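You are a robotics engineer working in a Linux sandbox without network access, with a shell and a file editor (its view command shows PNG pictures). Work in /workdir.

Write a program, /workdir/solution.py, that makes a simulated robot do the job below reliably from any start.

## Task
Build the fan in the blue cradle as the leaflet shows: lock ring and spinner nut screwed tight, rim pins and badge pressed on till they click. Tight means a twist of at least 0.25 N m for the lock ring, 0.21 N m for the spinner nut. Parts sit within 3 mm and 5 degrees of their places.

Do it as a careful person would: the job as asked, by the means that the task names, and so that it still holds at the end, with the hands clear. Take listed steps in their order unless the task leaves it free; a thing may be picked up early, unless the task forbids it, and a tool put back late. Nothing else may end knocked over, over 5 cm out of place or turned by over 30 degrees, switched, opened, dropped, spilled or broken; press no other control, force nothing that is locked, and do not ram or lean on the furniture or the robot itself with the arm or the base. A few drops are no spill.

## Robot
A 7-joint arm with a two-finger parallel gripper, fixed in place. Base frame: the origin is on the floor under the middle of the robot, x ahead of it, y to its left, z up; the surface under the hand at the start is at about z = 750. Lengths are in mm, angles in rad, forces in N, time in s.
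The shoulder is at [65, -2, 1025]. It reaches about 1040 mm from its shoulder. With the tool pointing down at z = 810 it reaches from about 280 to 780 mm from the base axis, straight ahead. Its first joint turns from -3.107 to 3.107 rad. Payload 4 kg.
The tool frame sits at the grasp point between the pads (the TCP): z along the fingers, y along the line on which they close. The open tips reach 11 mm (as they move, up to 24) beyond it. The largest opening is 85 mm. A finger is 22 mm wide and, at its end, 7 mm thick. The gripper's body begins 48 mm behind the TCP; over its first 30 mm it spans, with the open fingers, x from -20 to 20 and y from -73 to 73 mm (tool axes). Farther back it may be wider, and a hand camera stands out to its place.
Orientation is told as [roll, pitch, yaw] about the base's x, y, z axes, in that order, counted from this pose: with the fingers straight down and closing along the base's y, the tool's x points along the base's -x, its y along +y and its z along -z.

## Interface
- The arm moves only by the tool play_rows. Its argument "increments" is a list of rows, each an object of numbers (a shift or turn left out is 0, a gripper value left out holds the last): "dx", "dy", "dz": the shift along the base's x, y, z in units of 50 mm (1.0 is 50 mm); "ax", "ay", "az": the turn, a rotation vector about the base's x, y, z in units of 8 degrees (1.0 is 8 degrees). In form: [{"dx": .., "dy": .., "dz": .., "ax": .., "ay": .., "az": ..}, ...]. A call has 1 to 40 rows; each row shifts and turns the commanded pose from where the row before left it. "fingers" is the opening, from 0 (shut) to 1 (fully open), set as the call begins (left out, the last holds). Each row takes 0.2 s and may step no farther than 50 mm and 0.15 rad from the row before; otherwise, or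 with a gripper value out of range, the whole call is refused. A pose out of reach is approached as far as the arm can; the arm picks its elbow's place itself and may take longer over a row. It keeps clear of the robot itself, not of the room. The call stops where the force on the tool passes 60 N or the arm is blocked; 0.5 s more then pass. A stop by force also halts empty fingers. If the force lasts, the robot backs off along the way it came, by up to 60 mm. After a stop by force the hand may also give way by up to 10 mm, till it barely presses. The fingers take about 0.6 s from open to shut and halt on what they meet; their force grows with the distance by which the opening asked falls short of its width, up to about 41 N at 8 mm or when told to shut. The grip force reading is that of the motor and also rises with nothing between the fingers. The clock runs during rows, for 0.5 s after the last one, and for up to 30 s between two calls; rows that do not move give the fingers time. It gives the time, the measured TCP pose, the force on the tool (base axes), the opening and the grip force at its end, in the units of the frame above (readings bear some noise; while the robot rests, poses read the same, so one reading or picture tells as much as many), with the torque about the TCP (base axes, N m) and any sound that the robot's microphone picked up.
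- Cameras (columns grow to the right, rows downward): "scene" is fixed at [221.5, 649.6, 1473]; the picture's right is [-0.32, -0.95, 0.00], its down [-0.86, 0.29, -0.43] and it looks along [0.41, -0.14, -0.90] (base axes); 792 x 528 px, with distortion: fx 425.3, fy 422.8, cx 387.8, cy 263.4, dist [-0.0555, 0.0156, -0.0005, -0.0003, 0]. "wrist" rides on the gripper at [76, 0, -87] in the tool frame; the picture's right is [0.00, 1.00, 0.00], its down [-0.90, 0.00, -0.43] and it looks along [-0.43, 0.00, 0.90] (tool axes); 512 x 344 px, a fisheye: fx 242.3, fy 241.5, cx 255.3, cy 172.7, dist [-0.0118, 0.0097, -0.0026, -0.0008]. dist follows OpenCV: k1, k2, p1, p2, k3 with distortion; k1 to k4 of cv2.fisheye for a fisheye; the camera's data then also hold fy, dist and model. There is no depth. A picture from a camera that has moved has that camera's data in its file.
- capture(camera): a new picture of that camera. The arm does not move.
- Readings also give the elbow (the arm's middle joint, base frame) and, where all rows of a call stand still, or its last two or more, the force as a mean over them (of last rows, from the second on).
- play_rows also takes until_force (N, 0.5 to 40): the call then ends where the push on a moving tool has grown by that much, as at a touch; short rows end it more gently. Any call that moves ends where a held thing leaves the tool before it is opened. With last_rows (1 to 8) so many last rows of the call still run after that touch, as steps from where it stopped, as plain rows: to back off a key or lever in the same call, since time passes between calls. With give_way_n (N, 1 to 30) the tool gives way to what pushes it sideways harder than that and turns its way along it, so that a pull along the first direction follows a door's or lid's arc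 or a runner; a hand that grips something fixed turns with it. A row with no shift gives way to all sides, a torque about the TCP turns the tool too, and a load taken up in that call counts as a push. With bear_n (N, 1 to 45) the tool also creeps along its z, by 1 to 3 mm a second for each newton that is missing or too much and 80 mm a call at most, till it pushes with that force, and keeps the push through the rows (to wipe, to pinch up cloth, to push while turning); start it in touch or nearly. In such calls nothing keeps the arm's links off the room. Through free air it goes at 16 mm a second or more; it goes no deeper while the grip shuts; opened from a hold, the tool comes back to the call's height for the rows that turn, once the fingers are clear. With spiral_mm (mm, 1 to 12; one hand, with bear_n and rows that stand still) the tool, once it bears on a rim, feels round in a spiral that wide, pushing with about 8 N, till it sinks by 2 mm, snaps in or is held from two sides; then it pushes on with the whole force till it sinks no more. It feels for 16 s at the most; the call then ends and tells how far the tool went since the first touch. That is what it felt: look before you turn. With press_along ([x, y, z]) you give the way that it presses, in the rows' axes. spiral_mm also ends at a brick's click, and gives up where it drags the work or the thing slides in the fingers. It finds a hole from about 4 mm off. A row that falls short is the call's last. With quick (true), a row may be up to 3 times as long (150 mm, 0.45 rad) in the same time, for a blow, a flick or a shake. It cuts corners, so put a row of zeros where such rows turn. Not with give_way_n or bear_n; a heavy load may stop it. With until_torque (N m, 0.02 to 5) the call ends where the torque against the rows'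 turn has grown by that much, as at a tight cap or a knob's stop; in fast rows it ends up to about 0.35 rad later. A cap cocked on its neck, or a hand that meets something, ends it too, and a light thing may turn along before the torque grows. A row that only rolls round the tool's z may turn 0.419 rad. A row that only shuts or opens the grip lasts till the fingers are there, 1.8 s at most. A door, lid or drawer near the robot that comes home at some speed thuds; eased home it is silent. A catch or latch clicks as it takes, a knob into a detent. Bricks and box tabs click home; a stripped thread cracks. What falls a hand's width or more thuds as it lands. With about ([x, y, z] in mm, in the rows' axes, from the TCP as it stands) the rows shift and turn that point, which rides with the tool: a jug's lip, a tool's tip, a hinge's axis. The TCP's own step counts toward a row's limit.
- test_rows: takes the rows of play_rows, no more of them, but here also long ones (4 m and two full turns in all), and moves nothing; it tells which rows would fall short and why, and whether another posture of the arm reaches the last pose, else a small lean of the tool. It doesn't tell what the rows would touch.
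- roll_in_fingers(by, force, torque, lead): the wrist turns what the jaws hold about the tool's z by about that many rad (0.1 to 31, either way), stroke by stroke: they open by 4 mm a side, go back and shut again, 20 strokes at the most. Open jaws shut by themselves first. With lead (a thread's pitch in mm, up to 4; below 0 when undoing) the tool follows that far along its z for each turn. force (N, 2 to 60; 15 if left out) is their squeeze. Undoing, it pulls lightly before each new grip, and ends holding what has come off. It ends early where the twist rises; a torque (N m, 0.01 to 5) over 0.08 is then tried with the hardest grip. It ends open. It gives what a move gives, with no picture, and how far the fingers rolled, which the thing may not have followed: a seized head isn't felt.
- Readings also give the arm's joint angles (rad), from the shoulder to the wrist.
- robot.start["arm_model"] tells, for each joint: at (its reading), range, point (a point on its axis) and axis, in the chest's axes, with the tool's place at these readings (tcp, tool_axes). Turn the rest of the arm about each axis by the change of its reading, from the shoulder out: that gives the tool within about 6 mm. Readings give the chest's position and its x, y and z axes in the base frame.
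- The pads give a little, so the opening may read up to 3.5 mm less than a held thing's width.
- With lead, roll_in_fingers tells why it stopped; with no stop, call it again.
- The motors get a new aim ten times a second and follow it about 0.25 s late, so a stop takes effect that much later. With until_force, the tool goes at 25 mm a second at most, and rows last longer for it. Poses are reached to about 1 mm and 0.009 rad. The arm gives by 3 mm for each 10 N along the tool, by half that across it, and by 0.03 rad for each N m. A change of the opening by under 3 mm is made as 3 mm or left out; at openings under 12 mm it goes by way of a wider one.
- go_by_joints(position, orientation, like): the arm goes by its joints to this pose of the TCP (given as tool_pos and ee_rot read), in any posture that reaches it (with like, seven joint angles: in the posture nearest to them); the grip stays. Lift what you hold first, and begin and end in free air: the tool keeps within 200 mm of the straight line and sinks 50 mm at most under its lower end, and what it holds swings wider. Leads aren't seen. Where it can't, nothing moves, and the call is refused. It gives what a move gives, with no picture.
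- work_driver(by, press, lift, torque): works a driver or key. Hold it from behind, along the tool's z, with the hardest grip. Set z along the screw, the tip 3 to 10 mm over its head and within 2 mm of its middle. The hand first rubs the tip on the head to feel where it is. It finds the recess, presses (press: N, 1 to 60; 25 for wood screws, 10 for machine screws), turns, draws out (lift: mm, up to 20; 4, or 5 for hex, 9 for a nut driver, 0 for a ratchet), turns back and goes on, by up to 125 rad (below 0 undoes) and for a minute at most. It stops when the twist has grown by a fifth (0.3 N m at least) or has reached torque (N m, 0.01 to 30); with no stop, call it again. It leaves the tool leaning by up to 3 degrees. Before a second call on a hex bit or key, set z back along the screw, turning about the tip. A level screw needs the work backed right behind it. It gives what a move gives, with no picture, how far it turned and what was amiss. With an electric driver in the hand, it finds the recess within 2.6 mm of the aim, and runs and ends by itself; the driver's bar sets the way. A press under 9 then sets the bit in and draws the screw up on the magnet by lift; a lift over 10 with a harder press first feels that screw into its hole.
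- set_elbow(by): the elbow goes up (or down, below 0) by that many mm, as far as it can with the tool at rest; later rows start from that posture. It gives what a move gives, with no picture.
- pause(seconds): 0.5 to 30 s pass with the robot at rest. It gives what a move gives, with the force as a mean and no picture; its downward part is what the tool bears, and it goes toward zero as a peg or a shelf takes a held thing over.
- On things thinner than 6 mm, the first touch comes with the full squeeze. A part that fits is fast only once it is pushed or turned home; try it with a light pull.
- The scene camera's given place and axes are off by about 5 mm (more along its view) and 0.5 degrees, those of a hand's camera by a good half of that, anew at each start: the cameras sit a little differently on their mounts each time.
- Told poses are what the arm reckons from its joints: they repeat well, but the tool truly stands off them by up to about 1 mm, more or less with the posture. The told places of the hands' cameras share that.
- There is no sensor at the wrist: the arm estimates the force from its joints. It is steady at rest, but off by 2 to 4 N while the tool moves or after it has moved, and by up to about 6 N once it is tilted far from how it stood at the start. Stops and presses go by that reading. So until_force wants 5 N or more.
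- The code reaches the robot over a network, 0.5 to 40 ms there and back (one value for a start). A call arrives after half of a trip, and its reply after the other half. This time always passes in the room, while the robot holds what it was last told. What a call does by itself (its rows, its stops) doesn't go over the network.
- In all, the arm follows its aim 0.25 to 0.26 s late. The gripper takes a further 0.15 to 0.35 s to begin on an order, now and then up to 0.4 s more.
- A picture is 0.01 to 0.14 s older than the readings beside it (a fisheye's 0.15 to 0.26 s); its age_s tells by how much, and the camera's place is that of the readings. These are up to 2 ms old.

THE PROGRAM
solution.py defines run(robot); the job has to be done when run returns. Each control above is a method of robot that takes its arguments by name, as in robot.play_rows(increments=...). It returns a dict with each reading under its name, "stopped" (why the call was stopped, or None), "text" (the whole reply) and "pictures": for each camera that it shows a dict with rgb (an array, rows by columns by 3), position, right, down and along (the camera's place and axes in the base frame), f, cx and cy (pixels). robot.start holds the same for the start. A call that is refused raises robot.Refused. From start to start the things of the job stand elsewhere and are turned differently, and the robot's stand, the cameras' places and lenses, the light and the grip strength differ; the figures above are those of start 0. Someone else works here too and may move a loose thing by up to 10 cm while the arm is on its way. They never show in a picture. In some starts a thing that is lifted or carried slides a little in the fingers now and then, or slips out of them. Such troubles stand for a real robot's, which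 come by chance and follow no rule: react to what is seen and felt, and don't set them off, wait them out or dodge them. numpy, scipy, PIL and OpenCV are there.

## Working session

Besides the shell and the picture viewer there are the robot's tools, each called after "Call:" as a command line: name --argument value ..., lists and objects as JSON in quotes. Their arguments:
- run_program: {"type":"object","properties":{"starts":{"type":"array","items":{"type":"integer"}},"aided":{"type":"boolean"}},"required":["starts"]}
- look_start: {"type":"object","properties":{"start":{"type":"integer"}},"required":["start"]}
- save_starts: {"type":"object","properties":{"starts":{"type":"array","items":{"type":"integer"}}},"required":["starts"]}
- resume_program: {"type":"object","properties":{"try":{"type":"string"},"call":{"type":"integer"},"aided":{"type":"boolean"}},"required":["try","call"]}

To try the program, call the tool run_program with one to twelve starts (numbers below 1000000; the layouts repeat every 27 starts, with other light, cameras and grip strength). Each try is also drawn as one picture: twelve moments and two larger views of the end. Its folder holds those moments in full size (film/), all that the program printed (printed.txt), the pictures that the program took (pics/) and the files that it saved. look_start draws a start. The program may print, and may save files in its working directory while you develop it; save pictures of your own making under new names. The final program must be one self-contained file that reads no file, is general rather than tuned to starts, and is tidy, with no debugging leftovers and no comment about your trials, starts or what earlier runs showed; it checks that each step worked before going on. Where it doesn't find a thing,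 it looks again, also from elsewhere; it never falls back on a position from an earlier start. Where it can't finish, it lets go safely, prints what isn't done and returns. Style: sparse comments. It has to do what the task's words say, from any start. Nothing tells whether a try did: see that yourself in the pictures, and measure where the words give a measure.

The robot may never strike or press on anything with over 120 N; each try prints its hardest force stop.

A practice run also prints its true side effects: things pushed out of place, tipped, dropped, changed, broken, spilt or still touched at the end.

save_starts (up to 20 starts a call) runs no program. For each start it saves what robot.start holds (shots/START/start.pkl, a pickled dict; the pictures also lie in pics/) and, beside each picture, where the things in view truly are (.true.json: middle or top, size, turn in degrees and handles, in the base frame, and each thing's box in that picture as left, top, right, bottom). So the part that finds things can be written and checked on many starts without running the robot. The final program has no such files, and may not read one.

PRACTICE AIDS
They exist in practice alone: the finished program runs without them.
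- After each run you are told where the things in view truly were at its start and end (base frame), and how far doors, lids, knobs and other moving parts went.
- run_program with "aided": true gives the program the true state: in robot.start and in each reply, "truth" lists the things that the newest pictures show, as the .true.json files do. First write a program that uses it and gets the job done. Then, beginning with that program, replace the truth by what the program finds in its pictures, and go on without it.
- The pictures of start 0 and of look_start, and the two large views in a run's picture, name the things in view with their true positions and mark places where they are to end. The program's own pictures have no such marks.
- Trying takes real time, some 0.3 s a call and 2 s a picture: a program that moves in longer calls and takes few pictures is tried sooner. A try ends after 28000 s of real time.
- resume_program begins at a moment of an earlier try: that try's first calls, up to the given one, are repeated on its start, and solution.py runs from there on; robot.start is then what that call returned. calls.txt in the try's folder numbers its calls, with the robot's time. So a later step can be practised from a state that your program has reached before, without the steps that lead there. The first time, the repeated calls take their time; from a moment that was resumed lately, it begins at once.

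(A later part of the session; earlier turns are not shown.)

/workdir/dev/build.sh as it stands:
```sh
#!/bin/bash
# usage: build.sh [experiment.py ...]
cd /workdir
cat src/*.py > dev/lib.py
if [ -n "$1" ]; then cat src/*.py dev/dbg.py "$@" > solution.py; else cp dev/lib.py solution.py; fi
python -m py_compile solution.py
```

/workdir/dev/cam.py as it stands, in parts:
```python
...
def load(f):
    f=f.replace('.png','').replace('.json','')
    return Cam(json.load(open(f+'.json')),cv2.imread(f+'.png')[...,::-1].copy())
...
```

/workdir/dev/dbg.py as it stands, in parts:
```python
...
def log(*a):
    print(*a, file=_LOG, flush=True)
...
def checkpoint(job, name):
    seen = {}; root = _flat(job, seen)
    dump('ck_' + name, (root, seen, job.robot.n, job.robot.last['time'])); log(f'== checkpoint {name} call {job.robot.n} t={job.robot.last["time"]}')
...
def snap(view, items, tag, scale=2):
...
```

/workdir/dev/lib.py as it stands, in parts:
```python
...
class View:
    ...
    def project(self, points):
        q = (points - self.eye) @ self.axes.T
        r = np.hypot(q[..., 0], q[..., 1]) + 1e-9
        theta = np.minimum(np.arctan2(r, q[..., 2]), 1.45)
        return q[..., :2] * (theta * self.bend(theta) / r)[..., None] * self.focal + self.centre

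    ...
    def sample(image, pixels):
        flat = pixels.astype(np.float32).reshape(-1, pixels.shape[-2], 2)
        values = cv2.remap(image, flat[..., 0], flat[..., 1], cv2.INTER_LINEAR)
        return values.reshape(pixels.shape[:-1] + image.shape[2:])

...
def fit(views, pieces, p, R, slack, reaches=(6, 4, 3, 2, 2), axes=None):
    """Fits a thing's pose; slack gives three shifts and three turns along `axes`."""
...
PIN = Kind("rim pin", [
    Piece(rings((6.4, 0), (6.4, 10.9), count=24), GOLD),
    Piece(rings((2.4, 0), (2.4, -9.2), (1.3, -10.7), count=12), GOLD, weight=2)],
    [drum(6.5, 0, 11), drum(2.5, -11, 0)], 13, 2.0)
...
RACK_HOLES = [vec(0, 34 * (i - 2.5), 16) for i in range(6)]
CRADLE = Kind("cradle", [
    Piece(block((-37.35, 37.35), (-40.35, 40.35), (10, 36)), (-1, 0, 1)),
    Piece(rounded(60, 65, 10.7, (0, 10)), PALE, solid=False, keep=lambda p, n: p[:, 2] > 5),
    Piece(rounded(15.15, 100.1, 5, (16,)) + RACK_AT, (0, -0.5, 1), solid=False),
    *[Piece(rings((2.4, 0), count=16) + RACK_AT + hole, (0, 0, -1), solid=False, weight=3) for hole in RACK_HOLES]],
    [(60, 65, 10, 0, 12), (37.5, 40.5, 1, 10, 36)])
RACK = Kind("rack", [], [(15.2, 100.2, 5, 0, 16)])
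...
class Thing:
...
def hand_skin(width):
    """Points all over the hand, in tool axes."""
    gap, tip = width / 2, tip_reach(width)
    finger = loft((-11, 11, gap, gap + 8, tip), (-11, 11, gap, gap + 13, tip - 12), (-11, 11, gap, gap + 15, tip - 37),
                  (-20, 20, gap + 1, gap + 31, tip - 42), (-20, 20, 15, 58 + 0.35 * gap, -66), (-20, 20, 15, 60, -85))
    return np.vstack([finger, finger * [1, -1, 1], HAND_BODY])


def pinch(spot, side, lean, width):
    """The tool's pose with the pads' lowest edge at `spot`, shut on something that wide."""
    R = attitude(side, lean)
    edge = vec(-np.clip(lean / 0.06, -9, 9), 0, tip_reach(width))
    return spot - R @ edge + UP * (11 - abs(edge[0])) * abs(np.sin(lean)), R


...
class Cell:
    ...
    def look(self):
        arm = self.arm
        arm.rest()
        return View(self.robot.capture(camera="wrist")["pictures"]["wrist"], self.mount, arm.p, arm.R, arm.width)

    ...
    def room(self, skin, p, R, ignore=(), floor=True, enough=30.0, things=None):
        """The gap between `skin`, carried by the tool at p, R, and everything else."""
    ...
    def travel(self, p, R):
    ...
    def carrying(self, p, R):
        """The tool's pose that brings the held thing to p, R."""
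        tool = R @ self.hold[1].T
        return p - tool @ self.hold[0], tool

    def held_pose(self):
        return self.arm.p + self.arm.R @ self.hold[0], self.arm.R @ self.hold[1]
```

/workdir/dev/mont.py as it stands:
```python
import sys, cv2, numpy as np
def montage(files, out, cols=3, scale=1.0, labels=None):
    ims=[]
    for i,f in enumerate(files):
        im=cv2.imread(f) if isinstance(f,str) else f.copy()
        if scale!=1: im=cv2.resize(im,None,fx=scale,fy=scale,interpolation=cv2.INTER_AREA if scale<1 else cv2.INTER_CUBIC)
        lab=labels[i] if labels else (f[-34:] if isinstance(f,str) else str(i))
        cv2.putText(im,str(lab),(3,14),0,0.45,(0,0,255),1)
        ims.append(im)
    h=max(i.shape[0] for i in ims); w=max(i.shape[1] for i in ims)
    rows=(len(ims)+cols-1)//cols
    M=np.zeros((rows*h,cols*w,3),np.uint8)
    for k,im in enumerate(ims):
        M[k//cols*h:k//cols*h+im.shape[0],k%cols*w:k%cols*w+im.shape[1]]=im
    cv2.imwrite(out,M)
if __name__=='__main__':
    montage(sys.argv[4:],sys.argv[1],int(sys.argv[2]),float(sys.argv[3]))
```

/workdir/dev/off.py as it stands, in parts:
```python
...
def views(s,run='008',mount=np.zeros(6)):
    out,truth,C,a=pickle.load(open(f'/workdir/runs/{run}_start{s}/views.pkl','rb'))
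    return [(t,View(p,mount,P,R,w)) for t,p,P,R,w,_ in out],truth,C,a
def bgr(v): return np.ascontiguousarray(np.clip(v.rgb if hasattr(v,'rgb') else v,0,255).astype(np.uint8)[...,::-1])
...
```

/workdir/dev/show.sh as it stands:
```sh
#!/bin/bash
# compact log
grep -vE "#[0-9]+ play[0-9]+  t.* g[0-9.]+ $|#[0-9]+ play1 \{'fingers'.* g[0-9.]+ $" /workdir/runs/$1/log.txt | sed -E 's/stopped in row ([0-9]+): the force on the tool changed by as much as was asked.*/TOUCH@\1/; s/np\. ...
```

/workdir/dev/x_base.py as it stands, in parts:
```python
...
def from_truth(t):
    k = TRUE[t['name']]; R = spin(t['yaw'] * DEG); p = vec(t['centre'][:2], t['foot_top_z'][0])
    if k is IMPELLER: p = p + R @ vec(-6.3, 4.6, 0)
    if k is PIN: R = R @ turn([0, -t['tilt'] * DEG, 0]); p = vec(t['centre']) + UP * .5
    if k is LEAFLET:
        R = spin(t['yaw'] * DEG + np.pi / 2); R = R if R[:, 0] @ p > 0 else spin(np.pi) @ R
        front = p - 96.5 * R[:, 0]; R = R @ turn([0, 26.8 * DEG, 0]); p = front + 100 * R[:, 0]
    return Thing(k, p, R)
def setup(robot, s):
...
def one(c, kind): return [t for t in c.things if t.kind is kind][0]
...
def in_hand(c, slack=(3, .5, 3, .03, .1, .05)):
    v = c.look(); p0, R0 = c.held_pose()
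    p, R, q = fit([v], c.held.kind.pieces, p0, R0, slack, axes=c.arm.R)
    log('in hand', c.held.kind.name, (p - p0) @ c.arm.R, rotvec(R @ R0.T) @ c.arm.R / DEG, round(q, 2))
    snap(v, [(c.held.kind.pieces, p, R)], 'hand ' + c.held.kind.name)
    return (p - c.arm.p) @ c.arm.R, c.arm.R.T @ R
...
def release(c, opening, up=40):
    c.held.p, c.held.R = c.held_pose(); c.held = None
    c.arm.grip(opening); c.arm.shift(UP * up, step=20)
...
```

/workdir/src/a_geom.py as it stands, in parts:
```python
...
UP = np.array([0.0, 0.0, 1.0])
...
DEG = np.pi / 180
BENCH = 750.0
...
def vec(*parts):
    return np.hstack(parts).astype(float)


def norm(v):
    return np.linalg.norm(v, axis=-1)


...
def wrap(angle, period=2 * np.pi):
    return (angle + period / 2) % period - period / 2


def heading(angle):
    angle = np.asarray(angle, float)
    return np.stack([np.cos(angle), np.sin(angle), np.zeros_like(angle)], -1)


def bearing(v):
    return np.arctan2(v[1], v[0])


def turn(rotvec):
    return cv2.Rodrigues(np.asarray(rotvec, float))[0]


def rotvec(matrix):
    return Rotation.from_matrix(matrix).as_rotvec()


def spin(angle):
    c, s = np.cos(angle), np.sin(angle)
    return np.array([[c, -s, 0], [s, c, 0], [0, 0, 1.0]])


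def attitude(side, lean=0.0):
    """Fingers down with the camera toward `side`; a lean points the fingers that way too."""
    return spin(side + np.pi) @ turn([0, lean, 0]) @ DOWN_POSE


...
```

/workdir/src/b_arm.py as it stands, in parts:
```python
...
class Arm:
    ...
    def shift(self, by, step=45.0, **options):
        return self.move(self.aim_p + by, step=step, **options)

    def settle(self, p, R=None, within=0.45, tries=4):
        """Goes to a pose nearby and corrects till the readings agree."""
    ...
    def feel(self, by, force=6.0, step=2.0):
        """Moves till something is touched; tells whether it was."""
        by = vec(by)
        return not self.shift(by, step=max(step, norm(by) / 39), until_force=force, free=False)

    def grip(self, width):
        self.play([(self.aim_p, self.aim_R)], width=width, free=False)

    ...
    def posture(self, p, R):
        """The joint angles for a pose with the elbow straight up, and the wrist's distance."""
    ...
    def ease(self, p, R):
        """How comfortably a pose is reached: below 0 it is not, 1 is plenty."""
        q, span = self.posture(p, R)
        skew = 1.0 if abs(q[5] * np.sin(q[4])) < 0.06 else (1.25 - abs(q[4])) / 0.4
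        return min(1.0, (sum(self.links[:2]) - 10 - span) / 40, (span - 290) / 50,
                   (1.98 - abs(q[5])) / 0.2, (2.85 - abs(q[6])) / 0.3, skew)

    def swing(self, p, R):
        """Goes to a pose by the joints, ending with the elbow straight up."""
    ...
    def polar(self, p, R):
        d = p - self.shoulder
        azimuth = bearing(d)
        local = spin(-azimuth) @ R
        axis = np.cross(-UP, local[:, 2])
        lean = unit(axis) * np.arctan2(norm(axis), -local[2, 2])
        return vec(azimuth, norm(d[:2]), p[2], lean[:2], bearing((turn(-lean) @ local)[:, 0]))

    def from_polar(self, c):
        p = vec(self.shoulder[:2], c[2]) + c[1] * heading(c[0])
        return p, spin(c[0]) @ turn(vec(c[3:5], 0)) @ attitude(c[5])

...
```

View /workdir/view/m1.png

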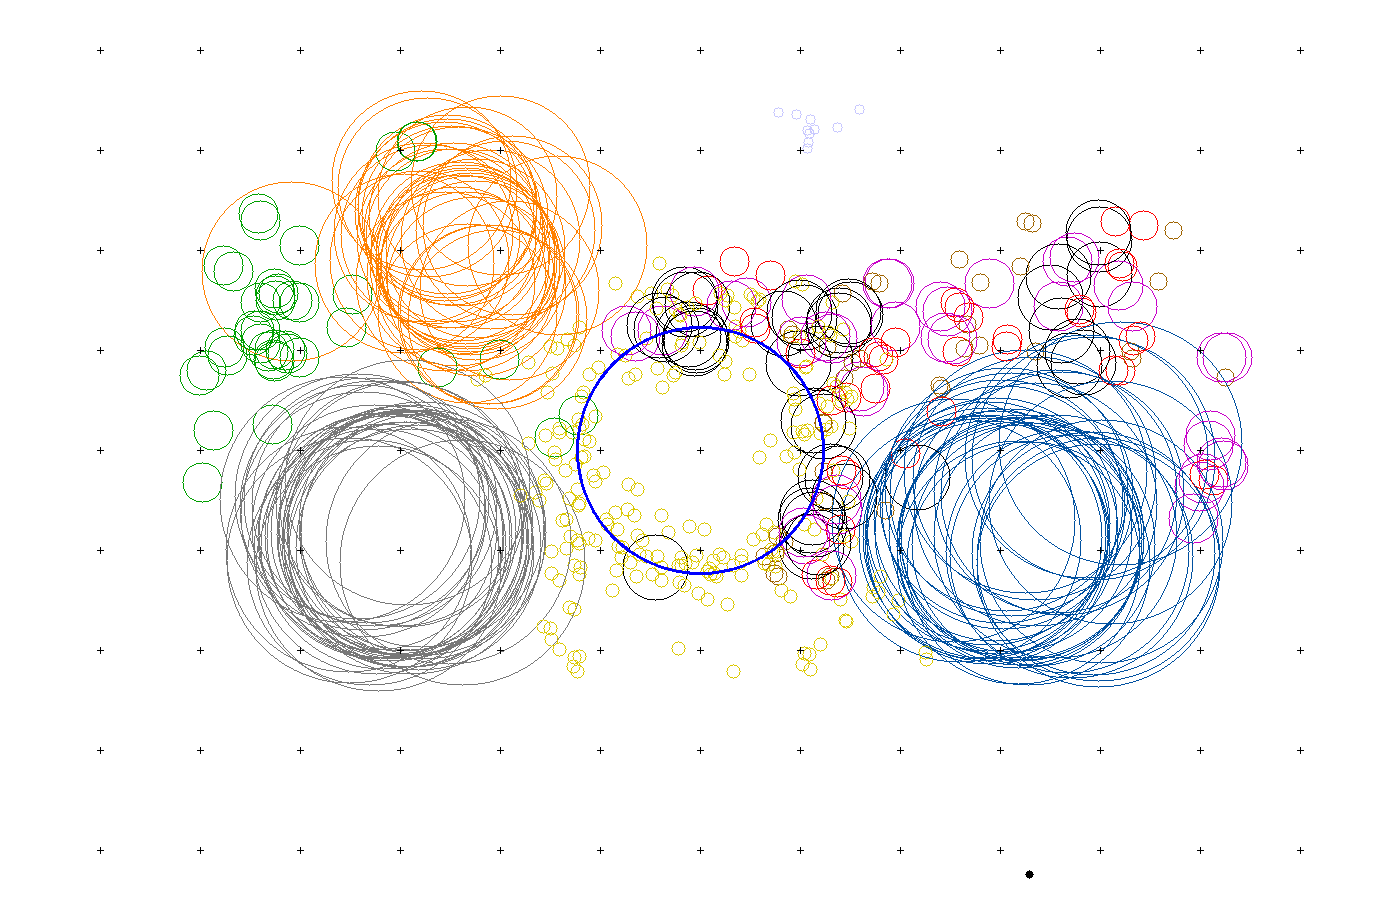

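View /workdir/runs/017_start3/film.png

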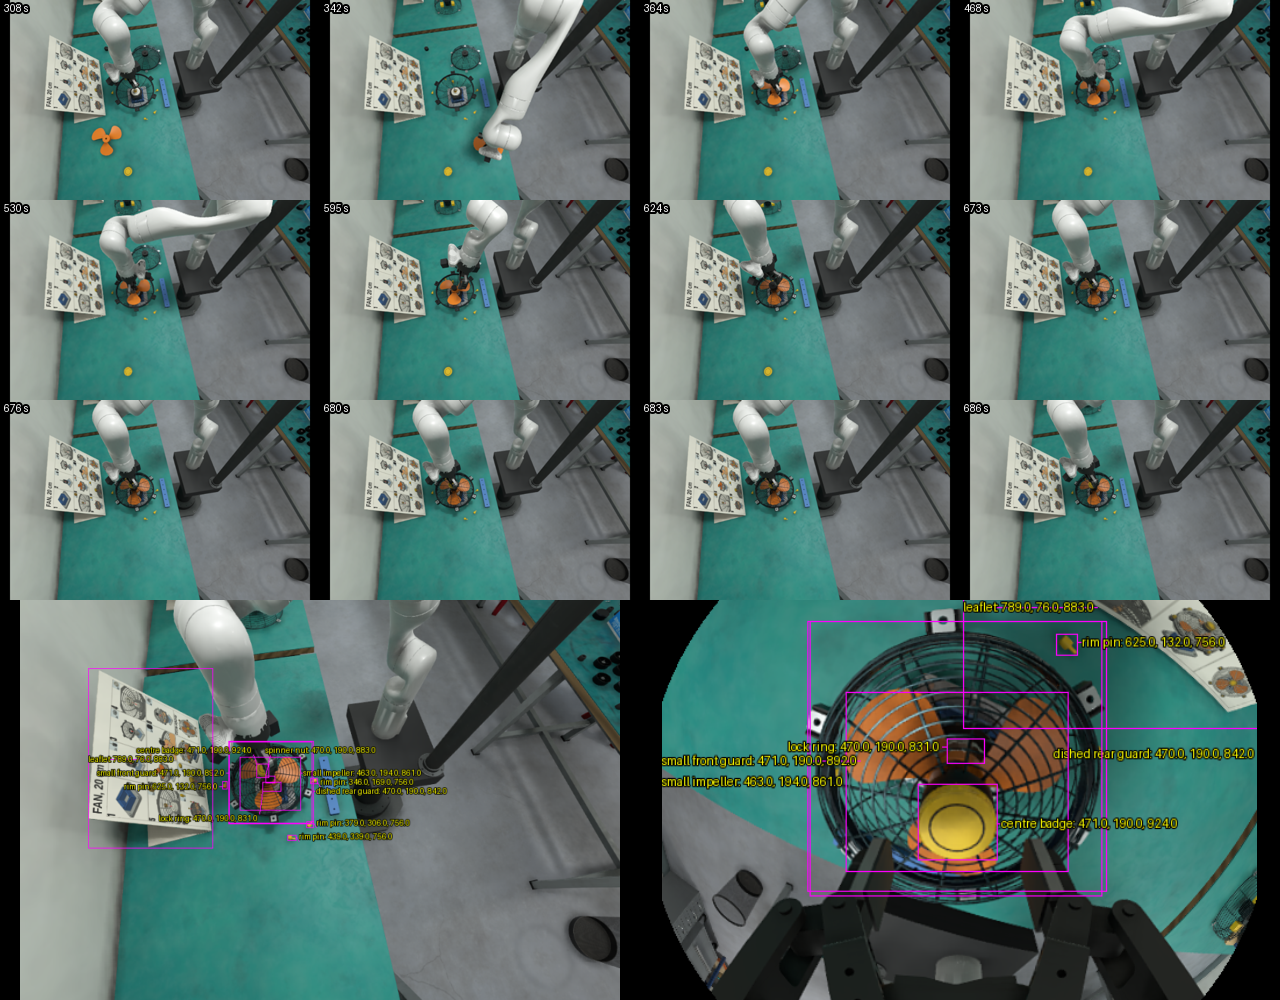

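```bash
cd /workdir && dev/build.sh && cat > dev/t12.py <<'E'
from off import *
d=pickle.load(open('/workdir/shots/3/start.pkl','rb')); print(d['arm_model']['range'])
cal=pickle.load(open('/workdir/dev/cal9.pkl','rb'))
ims=[];labs=[]
for s,run in ((6,'008'),(11,'008'),(23,'008'),(21,'009'),(26,'009'),(10,'009'),(17,'008')):
    vs,truth,C,a=views(s,run,cal[s][0] if run=='009' else np.zeros(6))
    for t in truth:
        if t['name']=='rim pin' and (t['tilt']!=90 or (s==17 and ((vec(t['centre'])-C)@spin(a))[0]<-190)):
            print(s,t)
            c=vec(t['centre'])
            ok=[v for _,v in vs if v.sample(v.clear,v.project(c[None])[None])[0,0]>.9]
            ok.sort(key=lambda v:norm(v.eye-c))
            for v in ok[:2]:
                px=v.project(c); im=cv2.getRectSubPix(bgr(v),(70,70),tuple(px)); ims.append(cv2.resize(im,None,fx=3,fy=3,interpolation=cv2.INTER_CUBIC)); labs.append(s)
montage(ims,'/workdir/view/a.png',7,1,labs)
E
cd dev && python t12.py
```

```text
[[-3.05433, 3.05433], [-2.19911, 2.19911], [-3.05433, 3.05433], [0.03491, 2.53073], [-3.05433, 3.05433], [-2.04204, 2.04204], [-3.05433, 3.05433]]
6 {'name': 'rim pin', 'centre': [332.0, 418.0, 760.0], 'size': [13.0, 13.0, 22.0], 'yaw': 138.0, 'tilt': 115, 'foot_top_z': [749.0, 770.0]}
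11 {'name': 'rim pin', 'centre': [320.0, 402.0, 759.0], 'size': [13.0, 13.0, 22.0], 'yaw': 167.0, 'tilt': 108, 'foot_top_z': [748.0, 770.0]}
23 {'name': 'rim pin', 'centre': [436.0, 532.0, 760.0], 'size': [13.0, 13.0, 22.0], 'yaw': 49.0, 'tilt': 118, 'foot_top_z': [748.0, 772.0]}
21 {'name': 'rim pin', 'centre': [469.0, 357.0, 760.0], 'size': [13.0, 13.0, 22.0], 'yaw': -46.0, 'tilt': 121, 'foot_top_z': [748.0, 773.0]}
26 {'name': 'rim pin', 'centre': [417.0, 270.0, 760.0], 'size': [13.0, 13.0, 22.0], 'yaw': -91.0, 'tilt': 117, 'foot_top_z': [748.0, 772.0]}
10 {'name': 'rim pin', 'centre': [519.0, 395.0, 761.0], 'size': [13.0, 13.0, 22.0], 'yaw': 58.0, 'tilt': 180, 'foot_top_z': [750.0, 772.0]}
17 {'name': 'rim pin', 'centre': [106.0, 337.0, 756.0], 'size': [13.0, 13.0, 22.0], 'yaw': 41.0, 'tilt': 90, 'foot_top_z': [750.0, 763.0]}
```

View /workdir/view/a.png

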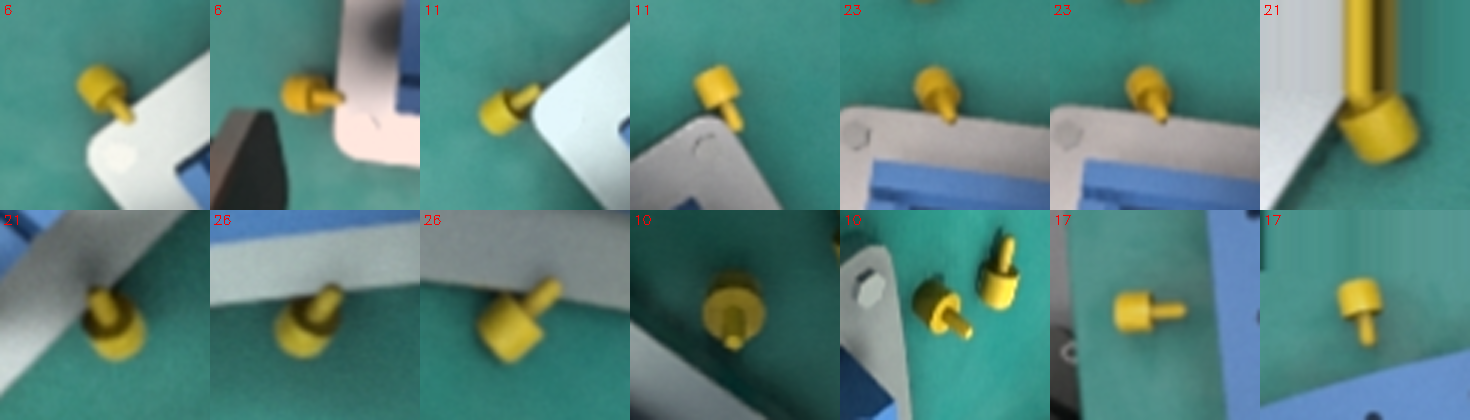

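```bash
cd /workdir && sed -i 's/(span - 290) \/ 50/(span - 238) \/ 40/' src/b_arm.py && cat > dev/x6.py <<'E'
def tool_for(hold, p, R):
    tool = R @ hold[1].T
    return p - tool @ hold[0], tool
def hold_of(thing, p, R): return (thing.p - p) @ R, R.T @ thing.R
def lying(spot, stem):
    R = spin(stem) @ turn([0, -np.pi / 2, 0]); return vec(spot[:2], BENCH + 6.5), R
def comfort(c, p, R, opening, ignore, lifts=(0, 20, 45)):
    e = min(c.arm.ease(p + h * UP, R) for h in (lifts[0], lifts[-1]))
    if e <= 0: return -9
    skin = SK[opening]
    if (skin @ R.T + p)[:, 2].min() < BENCH + .5: return -9
    gap = min(c.room(skin, p + h * UP, R, ignore, False, 12) for h in lifts)
    return min(2 * e, 1) + gap / 12 - .05 * abs(c.arm.polar(p, R)[5]) if gap > 1.5 else -9
SK = {w: hand_skin(w) for w in (24,)}
def rack_grasp(pin):
    stem = bearing(-pin.R[:, 2])
    return pinch(vec((pin.p + 6.8 * pin.R[:, 2])[:2], BENCH + 1.5), stem, 55 * DEG, 13)
def pin_fit(c, pin, free=False):
    v = c.look(); ax = spin(bearing(-pin.R[:, 2]))
    p, R, q = fit([v], PIN.pieces, pin.p, pin.R, [4, 4, 1 if free else 0, .1 if free else 0, .1 if free else 0, .2], axes=ax)
    log('fit pin', p - pin.p, rotvec(R @ pin.R.T) / DEG, round(q, 2)); pin.p, pin.R = p, R
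    snap(v, [(PIN.pieces, p, R)], 'pin', 3)
def take(c, pin, hold, free=False):
    arm = c.arm
    p, R = tool_for(hold, pin.p, pin.R)
    arm.grip(24); c.travel(p + 40 * UP, R); z = p[2]
    pin_fit(c, pin, free)
    if not free: p, R = tool_for(hold, pin.p, pin.R)
    else: p = pin.p - R @ hold[0]; p[2] = z
    arm.settle(p + 20 * UP, R)
    log('touch', arm.feel(p - arm.p, 7, 3)); arm.settle(p, R)
    arm.grip(0); c.held, c.hold = pin, hold_of(pin, arm.p, arm.R)
    arm.shift(UP * 30, step=15)
    return in_hand(c, (2, .3, 2, .02, .1, .03))
def run(robot):
    s = {(519, 395): 10}.get(0, None)
    names = {tuple(t['centre'][:2]) for t in robot.start['truth']}
    s = 10 if (519., 395.) in names else 21 if (469., 357.) in names else 26 if (417., 270.) in names else 3
    c = setup(robot, s); arm = c.arm
    arm.swing(*arm.from_polar(vec(0.5, 470, 1000, 0, 0, 0)))
    rack = one(c, RACK); holes = [rack.p + rack.R @ h for h in RACK_HOLES]
    pins = sorted([t for t in c.things if t.kind is PIN], key=lambda t: -abs(t.R[2, 2]))
    for pin in pins[:NPINS]:
        flat = abs(pin.R[2, 2]) < .1
        score = comfort(c, *rack_grasp(pin), 24, [pin]) if flat else -9
        log('PIN', pin.p, pin.R[:, 2], 'direct', score)
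        if score < 1:
            places = []
            for u in range(-200, 201, 40):
                for v in range(-200, 201, 40):
                    spot = c.cradle.p + c.cradle.R @ vec(u, v, 0)
                    gap = c.room(np.zeros((1, 3)), spot + 6 * UP, np.eye(3), [pin], False, 45)
                    if gap < 35: continue
                    for a in range(0, 360, 30):
                        ghost = Thing(PIN, *lying(spot, a * DEG))
                        sc = comfort(c, *rack_grasp(ghost), 24, [pin])
                        if sc > 1.5: places.append((sc + gap / 45 - norm(spot - pin.p) / 400, ghost))
            places.sort(key=lambda x: -x[0]); log('places', len(places))
            head = pin.p + 5.5 * pin.R[:, 2]; up = abs(pin.R[2, 2]) > .9
            opts = []
            for side in (np.arange(0, 360, 30) * DEG if up else bearing(-pin.R[:, 2]) + np.array([0, np.pi])):
                for lean in ((45, -45) if up else (0, 15, -15, 30, -30)):
                    for off in ((0,) if up else (0, 7, -7)):
                        p, R = pinch(vec((head + off * heading(side))[:2], BENCH + 1.5), side, lean * DEG, 13)
                        sc = comfort(c, p, R, 24, [pin]) - abs(lean) / 60 - abs(off) / 30
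                        if sc > -5: opts.append((sc, side, lean, off, p, R))
            opts.sort(key=lambda x: -x[0]); done = False
            for sc, side, lean, off, p, R in opts:
                if up: pin.R = spin(side + (np.pi if lean < 0 else 0)) @ turn([0, np.pi, 0]) @ spin(0)
                hold = hold_of(pin, p, R)
                for _, ghost in places[:60]:
                    for roll in ((0, np.pi) if up else (0,)):
                        G = ghost.R @ spin(roll)
                        if comfort(c, *tool_for(hold, ghost.p + 1.5 * UP, G), 24, [pin]) > 1.2: done = True; break
                    if done: break
                if done: break
            log('relay', done, sc, side, lean, off, ghost.p)
            h = take(c, pin, hold, not flat)
            if not flat: c.hold = h
            c.travel(*c.carrying(ghost.p + 25 * UP, G)); arm.settle(*c.carrying(ghost.p + 6 * UP, G))
            log('down', arm.feel(-6 * UP, 6, 1), c.held_pose()[0] - ghost.p)
            release(c, 24, 40); pin.p, pin.R = ghost.p, ghost.R
        hold = hold_of(pin, *rack_grasp(pin))
        c.hold = take(c, pin, hold)
        c.held = None
        sc, i, a = max((comfort(c, *tool_for(c.hold, h + 6 * UP, spin(a * DEG)), 24, [pin, rack]), i, a) for i, h in enumerate(holes) for a in range(0, 360, 15))
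        c.held = pin; hole = holes.pop(i); G = spin(a * DEG); log('rack', sc, i, a, arm.posture(*c.carrying(hole, G)))
        c.travel(*c.carrying(hole + 45 * UP, G))
        for h in (45, 14):
            arm.settle(*c.carrying(hole + h * UP, G)); v = c.look()
            p, R, q = fit([v], CRADLE.pieces[2:], c.cradle.p, c.cradle.R, [2, 2, 2, 0, 0, 0], (3, 2, 2))
            p2, R2, q2 = fit([v], PIN.pieces, *c.held_pose(), [2, .3, 2, .02, .1, .03], axes=arm.R)
            log('rack seen', p - c.cradle.p, round(q, 2), 'pin', p2 - c.held_pose()[0], round(q2, 2))
            snap(v, [(CRADLE.pieces[2:], p, R), (PIN.pieces, p2, R2)], 'rack', 3)
        arm.settle(*c.carrying(hole + 13 * UP, G), within=.3)
        hit = arm.feel(-7.5 * UP, 5, 1); log('rack in', hit, c.held_pose()[0] - hole)
        snap(c.look(), [(PIN.pieces, *c.held_pose())], 'in', 3)
        release(c, 22, 40); pin.p, pin.R = hole, G
        snap(c.look(), [(PIN.pieces, hole, G)], 'left', 3)
        log([(t['centre'], t['tilt']) for t in c.robot.truth if t['name'] == 'rim pin' and norm(vec(t['centre']) - hole) < 25], hole)
    checkpoint(c, 'pins')
NPINS = 3
E
dev/build.sh dev/x_base.py dev/x6.py
```

```text
(no output)
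```

Call:
run_program --starts '[10,21]' --aided true

```text
start 10: the program crashed; ended at 7 s after 1 calls; force stops 0; side effects: none; picture: runs/018_start10/film.png
truly, at the start (base frame, mm): fan motor middle [671.0, 314.0, 813.0], turned 134.0 degrees; dished rear guard middle [219.0, 474.0, 772.0], turned -45.0 degrees; shaft collar middle [482.0, 142.0, 755.0], turned -50.0 degrees; small impeller middle [431.0, 569.0, 761.0], turned -25.0 degrees; small front guard middle [625.0, 62.0, 782.0], turned -48.0 degrees; lock ring middle [848.0, -32.0, 757.0], turned 167.0 degrees; spinner nut middle [775.0, 181.0, 761.0], turned -118.0 degrees; centre badge middle [504.0, 742.0, 755.0], turned 141.0 degrees; rim pin middle [249.0, 266.0, 756.0], turned -37.0 degrees; rim pin middle [546.0, 411.0, 756.0], turned 109.0 degrees; rim pin middle [519.0, 395.0, 761.0], turned 58.0 degrees; rim pin middle [390.0, 255.0, 756.0], turned -72.0 degrees; rim pin middle [338.0, 371.0, 756.0], turned -172.0 degrees; rim pin middle [396.0, 402.0, 756.0], turned -105.0 degrees
truly, at the end (base frame, mm): fan motor middle [671.0, 314.0, 813.0], turned 134.0 degrees; dished rear guard middle [219.0, 474.0, 772.0], turned -45.0 degrees; shaft collar middle [482.0, 142.0, 755.0], turned -50.0 degrees; small impeller middle [431.0, 569.0, 761.0], turned -25.0 degrees; small front guard middle [625.0, 62.0, 782.0], turned -48.0 degrees; lock ring middle [848.0, -32.0, 757.0], turned 167.0 degrees; spinner nut middle [775.0, 181.0, 761.0], turned -118.0 degrees; centre badge middle [504.0, 742.0, 755.0], turned 141.0 degrees; rim pin middle [249.0, 266.0, 756.0], turned -37.0 degrees; rim pin middle [546.0, 411.0, 756.0], turned 109.0 degrees; rim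 pin middle [519.0, 395.0, 761.0], turned 58.0 degrees; rim pin middle [390.0, 255.0, 756.0], turned -72.0 degrees; rim pin middle [338.0, 371.0, 756.0], turned -172.0 degrees; rim pin middle [396.0, 402.0, 756.0], turned -105.0 degrees; leaflet middle [797.0, 428.0, 883.0], turned -45.0 degrees
Traceback (most recent call last):
  File "solution.py", line 892, in run
    h = take(c, pin, hold, not flat)
                     ^^^^
UnboundLocalError: cannot access local variable 'hold' where it is not associated with a value

start 21: the program crashed; ended at 8 s after 1 calls; force stops 0; side effects: none; picture: runs/018_start21/film.png
truly, at the start (base frame, mm): fan motor middle [298.0, 346.0, 813.0], turned 19.0 degrees; dished rear guard middle [118.0, 551.0, 772.0], turned -43.0 degrees; shaft collar middle [904.0, 226.0, 755.0], turned 165.0 degrees; small impeller middle [387.0, 646.0, 761.0], turned -51.0 degrees; small front guard middle [617.0, 38.0, 782.0], turned 89.0 degrees; lock ring middle [519.0, 516.0, 757.0], turned 34.0 degrees; spinner nut middle [457.0, 244.0, 761.0], turned 122.0 degrees; centre badge middle [402.0, 825.0, 755.0], turned -35.0 degrees; rim pin middle [562.0, 411.0, 756.0], turned 81.0 degrees; rim pin middle [469.0, 357.0, 760.0], turned -46.0 degrees; rim pin middle [417.0, 215.0, 756.0], turned -61.0 degrees; rim pin middle [172.0, 354.0, 756.0], turned 83.0 degrees; rim pin middle [259.0, 428.0, 756.0], turned -21.0 degrees; rim pin middle [453.0, 182.0, 756.0], turned -54.0 degrees
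truly, at the end (base frame, mm): fan motor middle [298.0, 346.0, 813.0], turned 19.0 degrees; dished rear guard middle [118.0, 551.0, 772.0], turned -43.0 degrees; shaft collar middle [904.0, 226.0, 755.0], turned 165.0 degrees; small impeller middle [387.0, 646.0, 761.0], turned -51.0 degrees; small front guard middle [617.0, 38.0, 782.0], turned 89.0 degrees; lock ring middle [519.0, 516.0, 757.0], turned 34.0 degrees; spinner nut middle [457.0, 244.0, 761.0], turned 122.0 degrees; centre badge middle [402.0, 825.0, 755.0], turned -35.0 degrees; rim pin middle [562.0, 411.0, 756.0], turned 81.0 degrees; rim pin middle [469.0, 357.0, 760.0], turned -46.0 degrees; rim pin middle [417.0, 215.0, 756.0], turned -61.0 degrees; rim pin middle [172.0, 354.0, 756.0], turned 83.0 degrees; rim pin middle [259.0, 428.0, 756.0], turned -21.0 degrees; rim pin middle [453.0, 182.0, 756.0], turned -54.0 degrees; leaflet middle [738.0, 521.0, 883.0], turned -42.0 degrees
Traceback (most recent call last):
  File "solution.py", line 892, in run
    h = take(c, pin, hold, not flat)
                     ^^^^
UnboundLocalError: cannot access local variable 'hold' where it is not associated with a value
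```

```bash
cd /workdir && cat > dev/t13.py <<'E'
import sys,pickle,json,os; os.chdir('/tmp'); sys.path.insert(0,'/workdir')
from solution import *
class Rb:
    Refused=Exception
    def __init__(s,n):
        s.start=pickle.load(open(f'/workdir/shots/{n}/start.pkl','rb')); s.start['truth']=json.load(open(f'/workdir/shots/{n}/pics/000_scene.true.json'))['things']
for s in (10,21):
    c=setup(Rb(s),s); pin=sorted([t for t in c.things if t.kind is PIN], key=lambda t: -abs(t.R[2, 2]))[0]
    head = pin.p + 5.5 * pin.R[:, 2]; up = abs(pin.R[2, 2]) > .9
    print((pin.p-c.cradle.p)@c.cradle.R,pin.R[:,2]@c.cradle.R)
    for side in (np.arange(0, 360, 45) * DEG if up else bearing(-pin.R[:, 2]) + np.array([0, np.pi])):
        for lean in ((45,-45) if up else (0,15,-15)):
            for off in ((0,) if up else (0, 7, -7)):
                p, R = pinch(vec((head + off * heading(side))[:2], BENCH + 1.5), side, lean * DEG, 13)
                print(round(side/DEG),lean,off,round(c.arm.ease(p,R),2),(SK[24]@R.T+p)[:,2].min().round(1),[(t.kind.name,round(c.room(SK[24],p,R,[],False,12,[t]),1)) for t in c.things if t is not pin and c.room(SK[24],p,R,[],False,12,[t])<5])
E
python dev/t13.py
```

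```text
[76.18 21.89 11.5 ] [-0. -0. -1.]
0 45 0 -0.62 751.8 [('cradle', np.float64(-10.9))]
0 -45 0 -1.73 751.8 [('cradle', np.float64(-2.3))]
45 45 0 1.0 751.8 [('cradle', np.float64(-2.5))]
45 -45 0 -2.75 751.8 [('leaflet', np.float64(-25.9))]
90 45 0 -0.35 751.8 [('rim pin', np.float64(3.8)), ('cradle', np.float64(-10.9))]
90 -45 0 -1.27 751.8 [('impeller', np.float64(-2.4)), ('rim pin', np.float64(-1.2)), ('cradle', np.float64(-2.3))]
135 45 0 1.0 751.8 [('rim pin', np.float64(-1.2)), ('cradle', np.float64(-6.0))]
135 -45 0 1.0 751.8 [('impeller', np.float64(-8.4)), ('rim pin', np.float64(4.0)), ('cradle', np.float64(-6.0))]
180 45 0 -1.73 751.8 [('cradle', np.float64(-2.3))]
180 -45 0 -0.62 751.8 [('cradle', np.float64(-10.9))]
225 45 0 -2.75 751.8 [('leaflet', np.float64(-25.9))]
225 -45 0 -0.83 751.8 [('cradle', np.float64(-2.5))]
270 45 0 -1.27 751.8 [('rim pin', np.float64(-1.2)), ('cradle', np.float64(-2.3))]
270 -45 0 -0.35 751.8 [('rim pin', np.float64(3.8)), ('cradle', np.float64(-10.9))]
315 45 0 1.0 751.8 [('rim pin', np.float64(4.0)), ('cradle', np.float64(-6.0))]
315 -45 0 1.0 751.8 [('motor', np.float64(-7.1)), ('rim pin', np.float64(-1.2)), ('cradle', np.float64(-6.0))]
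[ 14.07 -69.01  10.5 ] [ 0.01  0.86 -0.52]
-46 0 0 1.0 751.9 [('cradle', np.float64(-4.1))]
-46 0 7 1.0 751.9 [('cradle', np.float64(-4.1))]
-46 0 -7 1.0 751.9 [('cradle', np.float64(-4.1))]
-46 15 0 1.0 751.8 [('cradle', np.float64(-4.4))]
-46 15 7 1.0 751.8 [('cradle', np.float64(-2.1))]
-46 15 -7 1.0 751.8 [('cradle', np.float64(-4.4))]
-46 -15 0 1.0 751.8 [('cradle', np.float64(-5.9))]
-46 -15 7 1.0 751.8 [('cradle', np.float64(-4.5))]
-46 -15 -7 1.0 751.8 [('cradle', np.float64(-5.9))]
134 0 0 1.0 751.9 [('cradle', np.float64(-4.1))]
134 0 7 1.0 751.9 [('cradle', np.float64(-4.1))]
134 0 -7 1.0 751.9 [('cradle', np.float64(-4.1))]
134 15 0 1.0 751.8 [('cradle', np.float64(-5.9))]
134 15 7 1.0 751.8 [('cradle', np.float64(-5.9))]
134 15 -7 1.0 751.8 [('cradle', np.float64(-4.5))]
134 -15 0 1.0 751.8 [('cradle', np.float64(-4.4))]
134 -15 7 1.0 751.8 [('cradle', np.float64(-4.4))]
134 -15 -7 1.0 751.8 [('cradle', np.float64(-2.1))]
```

```bash
cd /workdir && python - <<'E'
s=open('dev/x6.py').read()
a=s.index("            for side in (np.arange(0, 360, 30)"); b=s.index("            log('relay'")
s=s[:a]+'''            stem = bearing(-pin.R[:, 2])
            for side in stem + np.arange(0, 360, 10) * DEG:
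                skew = 0 if up else abs(wrap(side - stem, np.pi))
                if skew > 41 * DEG: continue
                for off in (0, 4, -4, 8, -8):
                    p, R = pinch(vec((head + off * heading(side))[:2], BENCH + (3.5 if up else 1.5)), side, 0, 13)
                    sc = comfort(c, p, R, 24, [pin]) - skew - abs(off) / 30
                    if sc > -5: opts.append((sc, side, 0, off, p, R))
            opts.sort(key=lambda x: -x[0]); done = False
            for sc, side, lean, off, p, R in opts:
                hold = hold_of(pin, p, R)
                for _, ghost in places[:60]:
                    g = bearing(-ghost.R[:, 2])
                    if up: T = pinch(vec(ghost.p[:2], BENCH + 1), g + np.pi, 55 * DEG, 13)
                    else:
                        TR = attitude(g + np.pi * (abs(wrap(side - stem)) > 1.6)); T = vec((ghost.p - TR @ hold[0])[:2], p[2]), TR
                    if comfort(c, *T, 24, [pin]) > 1.2: done = True; break
                if done: break
'''+s[b:]
s=s.replace('''            if not flat: c.hold = h
            c.travel(*c.carrying(ghost.p + 25 * UP, G)); arm.settle(*c.carrying(ghost.p + 6 * UP, G))
''','''            c.travel(T[0] + 25 * UP, T[1]); arm.settle(T[0] + 6 * UP, T[1])
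''').replace('''pin.p, pin.R = ghost.p, ghost.R
''','''c.look()
            t = min((t for t in c.robot.truth if t['name'] == 'rim pin'), key=lambda t: norm(vec(t['centre']) - ghost.p)); log('lies', t, ghost.p, g / DEG)
            t = from_truth(t); pin.p, pin.R = t.p, t.R
''')
open('dev/x6.py','w').write(s)
E
dev/build.sh dev/x_base.py dev/x6.py
```

```text
(no output)
```

Call:
run_program --starts '[10,21]' --aided true

```text
start 10: the program crashed; ended at 25 s after 14 calls; force stops 0; side effects: sf pin3 is still touched; picture: runs/019_start10/film.png
truly, at the start (base frame, mm): fan motor middle [671.0, 314.0, 813.0], turned 134.0 degrees; dished rear guard middle [219.0, 474.0, 772.0], turned -45.0 degrees; shaft collar middle [482.0, 142.0, 755.0], turned -50.0 degrees; small impeller middle [431.0, 569.0, 761.0], turned -25.0 degrees; small front guard middle [625.0, 62.0, 782.0], turned -48.0 degrees; lock ring middle [848.0, -32.0, 757.0], turned 167.0 degrees; spinner nut middle [775.0, 181.0, 761.0], turned -118.0 degrees; centre badge middle [504.0, 742.0, 755.0], turned 141.0 degrees; rim pin middle [249.0, 266.0, 756.0], turned -37.0 degrees; rim pin middle [546.0, 411.0, 756.0], turned 109.0 degrees; rim pin middle [519.0, 395.0, 761.0], turned 58.0 degrees; rim pin middle [390.0, 255.0, 756.0], turned -72.0 degrees; rim pin middle [338.0, 371.0, 756.0], turned -172.0 degrees; rim pin middle [396.0, 402.0, 756.0], turned -105.0 degrees
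truly, at the end (base frame, mm): fan motor middle [671.0, 314.0, 813.0], turned 134.0 degrees; dished rear guard middle [219.0, 474.0, 772.0], turned -45.0 degrees; shaft collar middle [482.0, 142.0, 755.0], turned -50.0 degrees; small impeller middle [431.0, 569.0, 761.0], turned -25.0 degrees; small front guard middle [625.0, 62.0, 782.0], turned -48.0 degrees; lock ring middle [848.0, -32.0, 757.0], turned 167.0 degrees; spinner nut middle [775.0, 181.0, 761.0], turned -118.0 degrees; centre badge middle [504.0, 742.0, 755.0], turned 141.0 degrees; rim pin middle [249.0, 266.0, 756.0], turned -37.0 degrees; rim pin middle [546.0, 411.0, 756.0], turned 109.0 degrees; rim pin middle [519.0, 395.0, 791.0], turned 58.0 degrees; rim pin middle [390.0, 255.0, 756.0], turned -72.0 degrees; rim pin middle [338.0, 371.0, 756.0], turned -172.0 degrees; rim pin middle [396.0, 402.0, 756.0], turned -105.0 degrees; leaflet middle [797.0, 428.0, 883.0], turned -45.0 degrees
Traceback (most recent call last):
  File "solution.py", line 895, in run
    c.travel(T[0] + 25 * UP, T[1]); arm.settle(T[0] + 6 * UP, T[1])
    ~~~~~~~~^^^^^^^^^^^^^^^^^^^^^^
  File "solution.py", line 624, in travel
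    arm.play(self.route(p, R))
             ~~~~~~~~~~^^^^^^
  File "solution.py", line 620, in route
    raise Trouble("no clear way")
<run_path>.Trouble: no clear way

start 21: the program crashed; ended at 8 s after 1 calls; force stops 0; side effects: none; picture: runs/019_start21/film.png
truly, at the start (base frame, mm): fan motor middle [298.0, 346.0, 813.0], turned 19.0 degrees; dished rear guard middle [118.0, 551.0, 772.0], turned -43.0 degrees; shaft collar middle [904.0, 226.0, 755.0], turned 165.0 degrees; small impeller middle [387.0, 646.0, 761.0], turned -51.0 degrees; small front guard middle [617.0, 38.0, 782.0], turned 89.0 degrees; lock ring middle [519.0, 516.0, 757.0], turned 34.0 degrees; spinner nut middle [457.0, 244.0, 761.0], turned 122.0 degrees; centre badge middle [402.0, 825.0, 755.0], turned -35.0 degrees; rim pin middle [562.0, 411.0, 756.0], turned 81.0 degrees; rim pin middle [469.0, 357.0, 760.0], turned -46.0 degrees; rim pin middle [417.0, 215.0, 756.0], turned -61.0 degrees; rim pin middle [172.0, 354.0, 756.0], turned 83.0 degrees; rim pin middle [259.0, 428.0, 756.0], turned -21.0 degrees; rim pin middle [453.0, 182.0, 756.0], turned -54.0 degrees
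truly, at the end (base frame, mm): fan motor middle [298.0, 346.0, 813.0], turned 19.0 degrees; dished rear guard middle [118.0, 551.0, 772.0], turned -43.0 degrees; shaft collar middle [904.0, 226.0, 755.0], turned 165.0 degrees; small impeller middle [387.0, 646.0, 761.0], turned -51.0 degrees; small front guard middle [617.0, 38.0, 782.0], turned 89.0 degrees; lock ring middle [519.0, 516.0, 757.0], turned 34.0 degrees; spinner nut middle [457.0, 244.0, 761.0], turned 122.0 degrees; centre badge middle [402.0, 825.0, 755.0], turned -35.0 degrees; rim pin middle [562.0, 411.0, 756.0], turned 81.0 degrees; rim pin middle [469.0, 357.0, 760.0], turned -46.0 degrees; rim pin middle [417.0, 215.0, 756.0], turned -61.0 degrees; rim pin middle [172.0, 354.0, 756.0], turned 83.0 degrees; rim pin middle [259.0, 428.0, 756.0], turned -21.0 degrees; rim pin middle [453.0, 182.0, 756.0], turned -54.0 degrees; leaflet middle [738.0, 521.0, 883.0], turned -42.0 degrees
Traceback (most recent call last):
  File "solution.py", line 893, in run
    log('relay', done, sc, side, lean, off, ghost.p)
                                 ^^^^
UnboundLocalError: cannot access local variable 'lean' where it is not associated with a value
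```

```bash
cd /workdir; for s in 10 21; do dev/show.sh 019_start$s 200 | grep -v "^  #.*g[0-9.]* $"; done
```

```text
PIN [519.  395.  761.5] [-0. -0. -1.] direct -9
places 8
relay False -0.09379189400228985 4.153883619746504 0 -4 [678.6  240.79 756.5 ]
  #4 set_ {'by': 80} t16.2 p[520.8, 398.2, 817.7] f[-0.3, -0.5, 1.2] m[0.02, 0.02, 0.03] w23.5 g0.0 out of reach, approached as far as the arm can: row 1
fit pin [-0.05  0.44  0.  ] [ 1.49 -2.24 -1.05] 0.93
touch False
in hand rim pin [-0.37 -0.26  0.07] [0.35 0.3  0.01] 0.82
PIN [469.  357.  760.5] [-0.6   0.62 -0.52] direct -9
places 42
```

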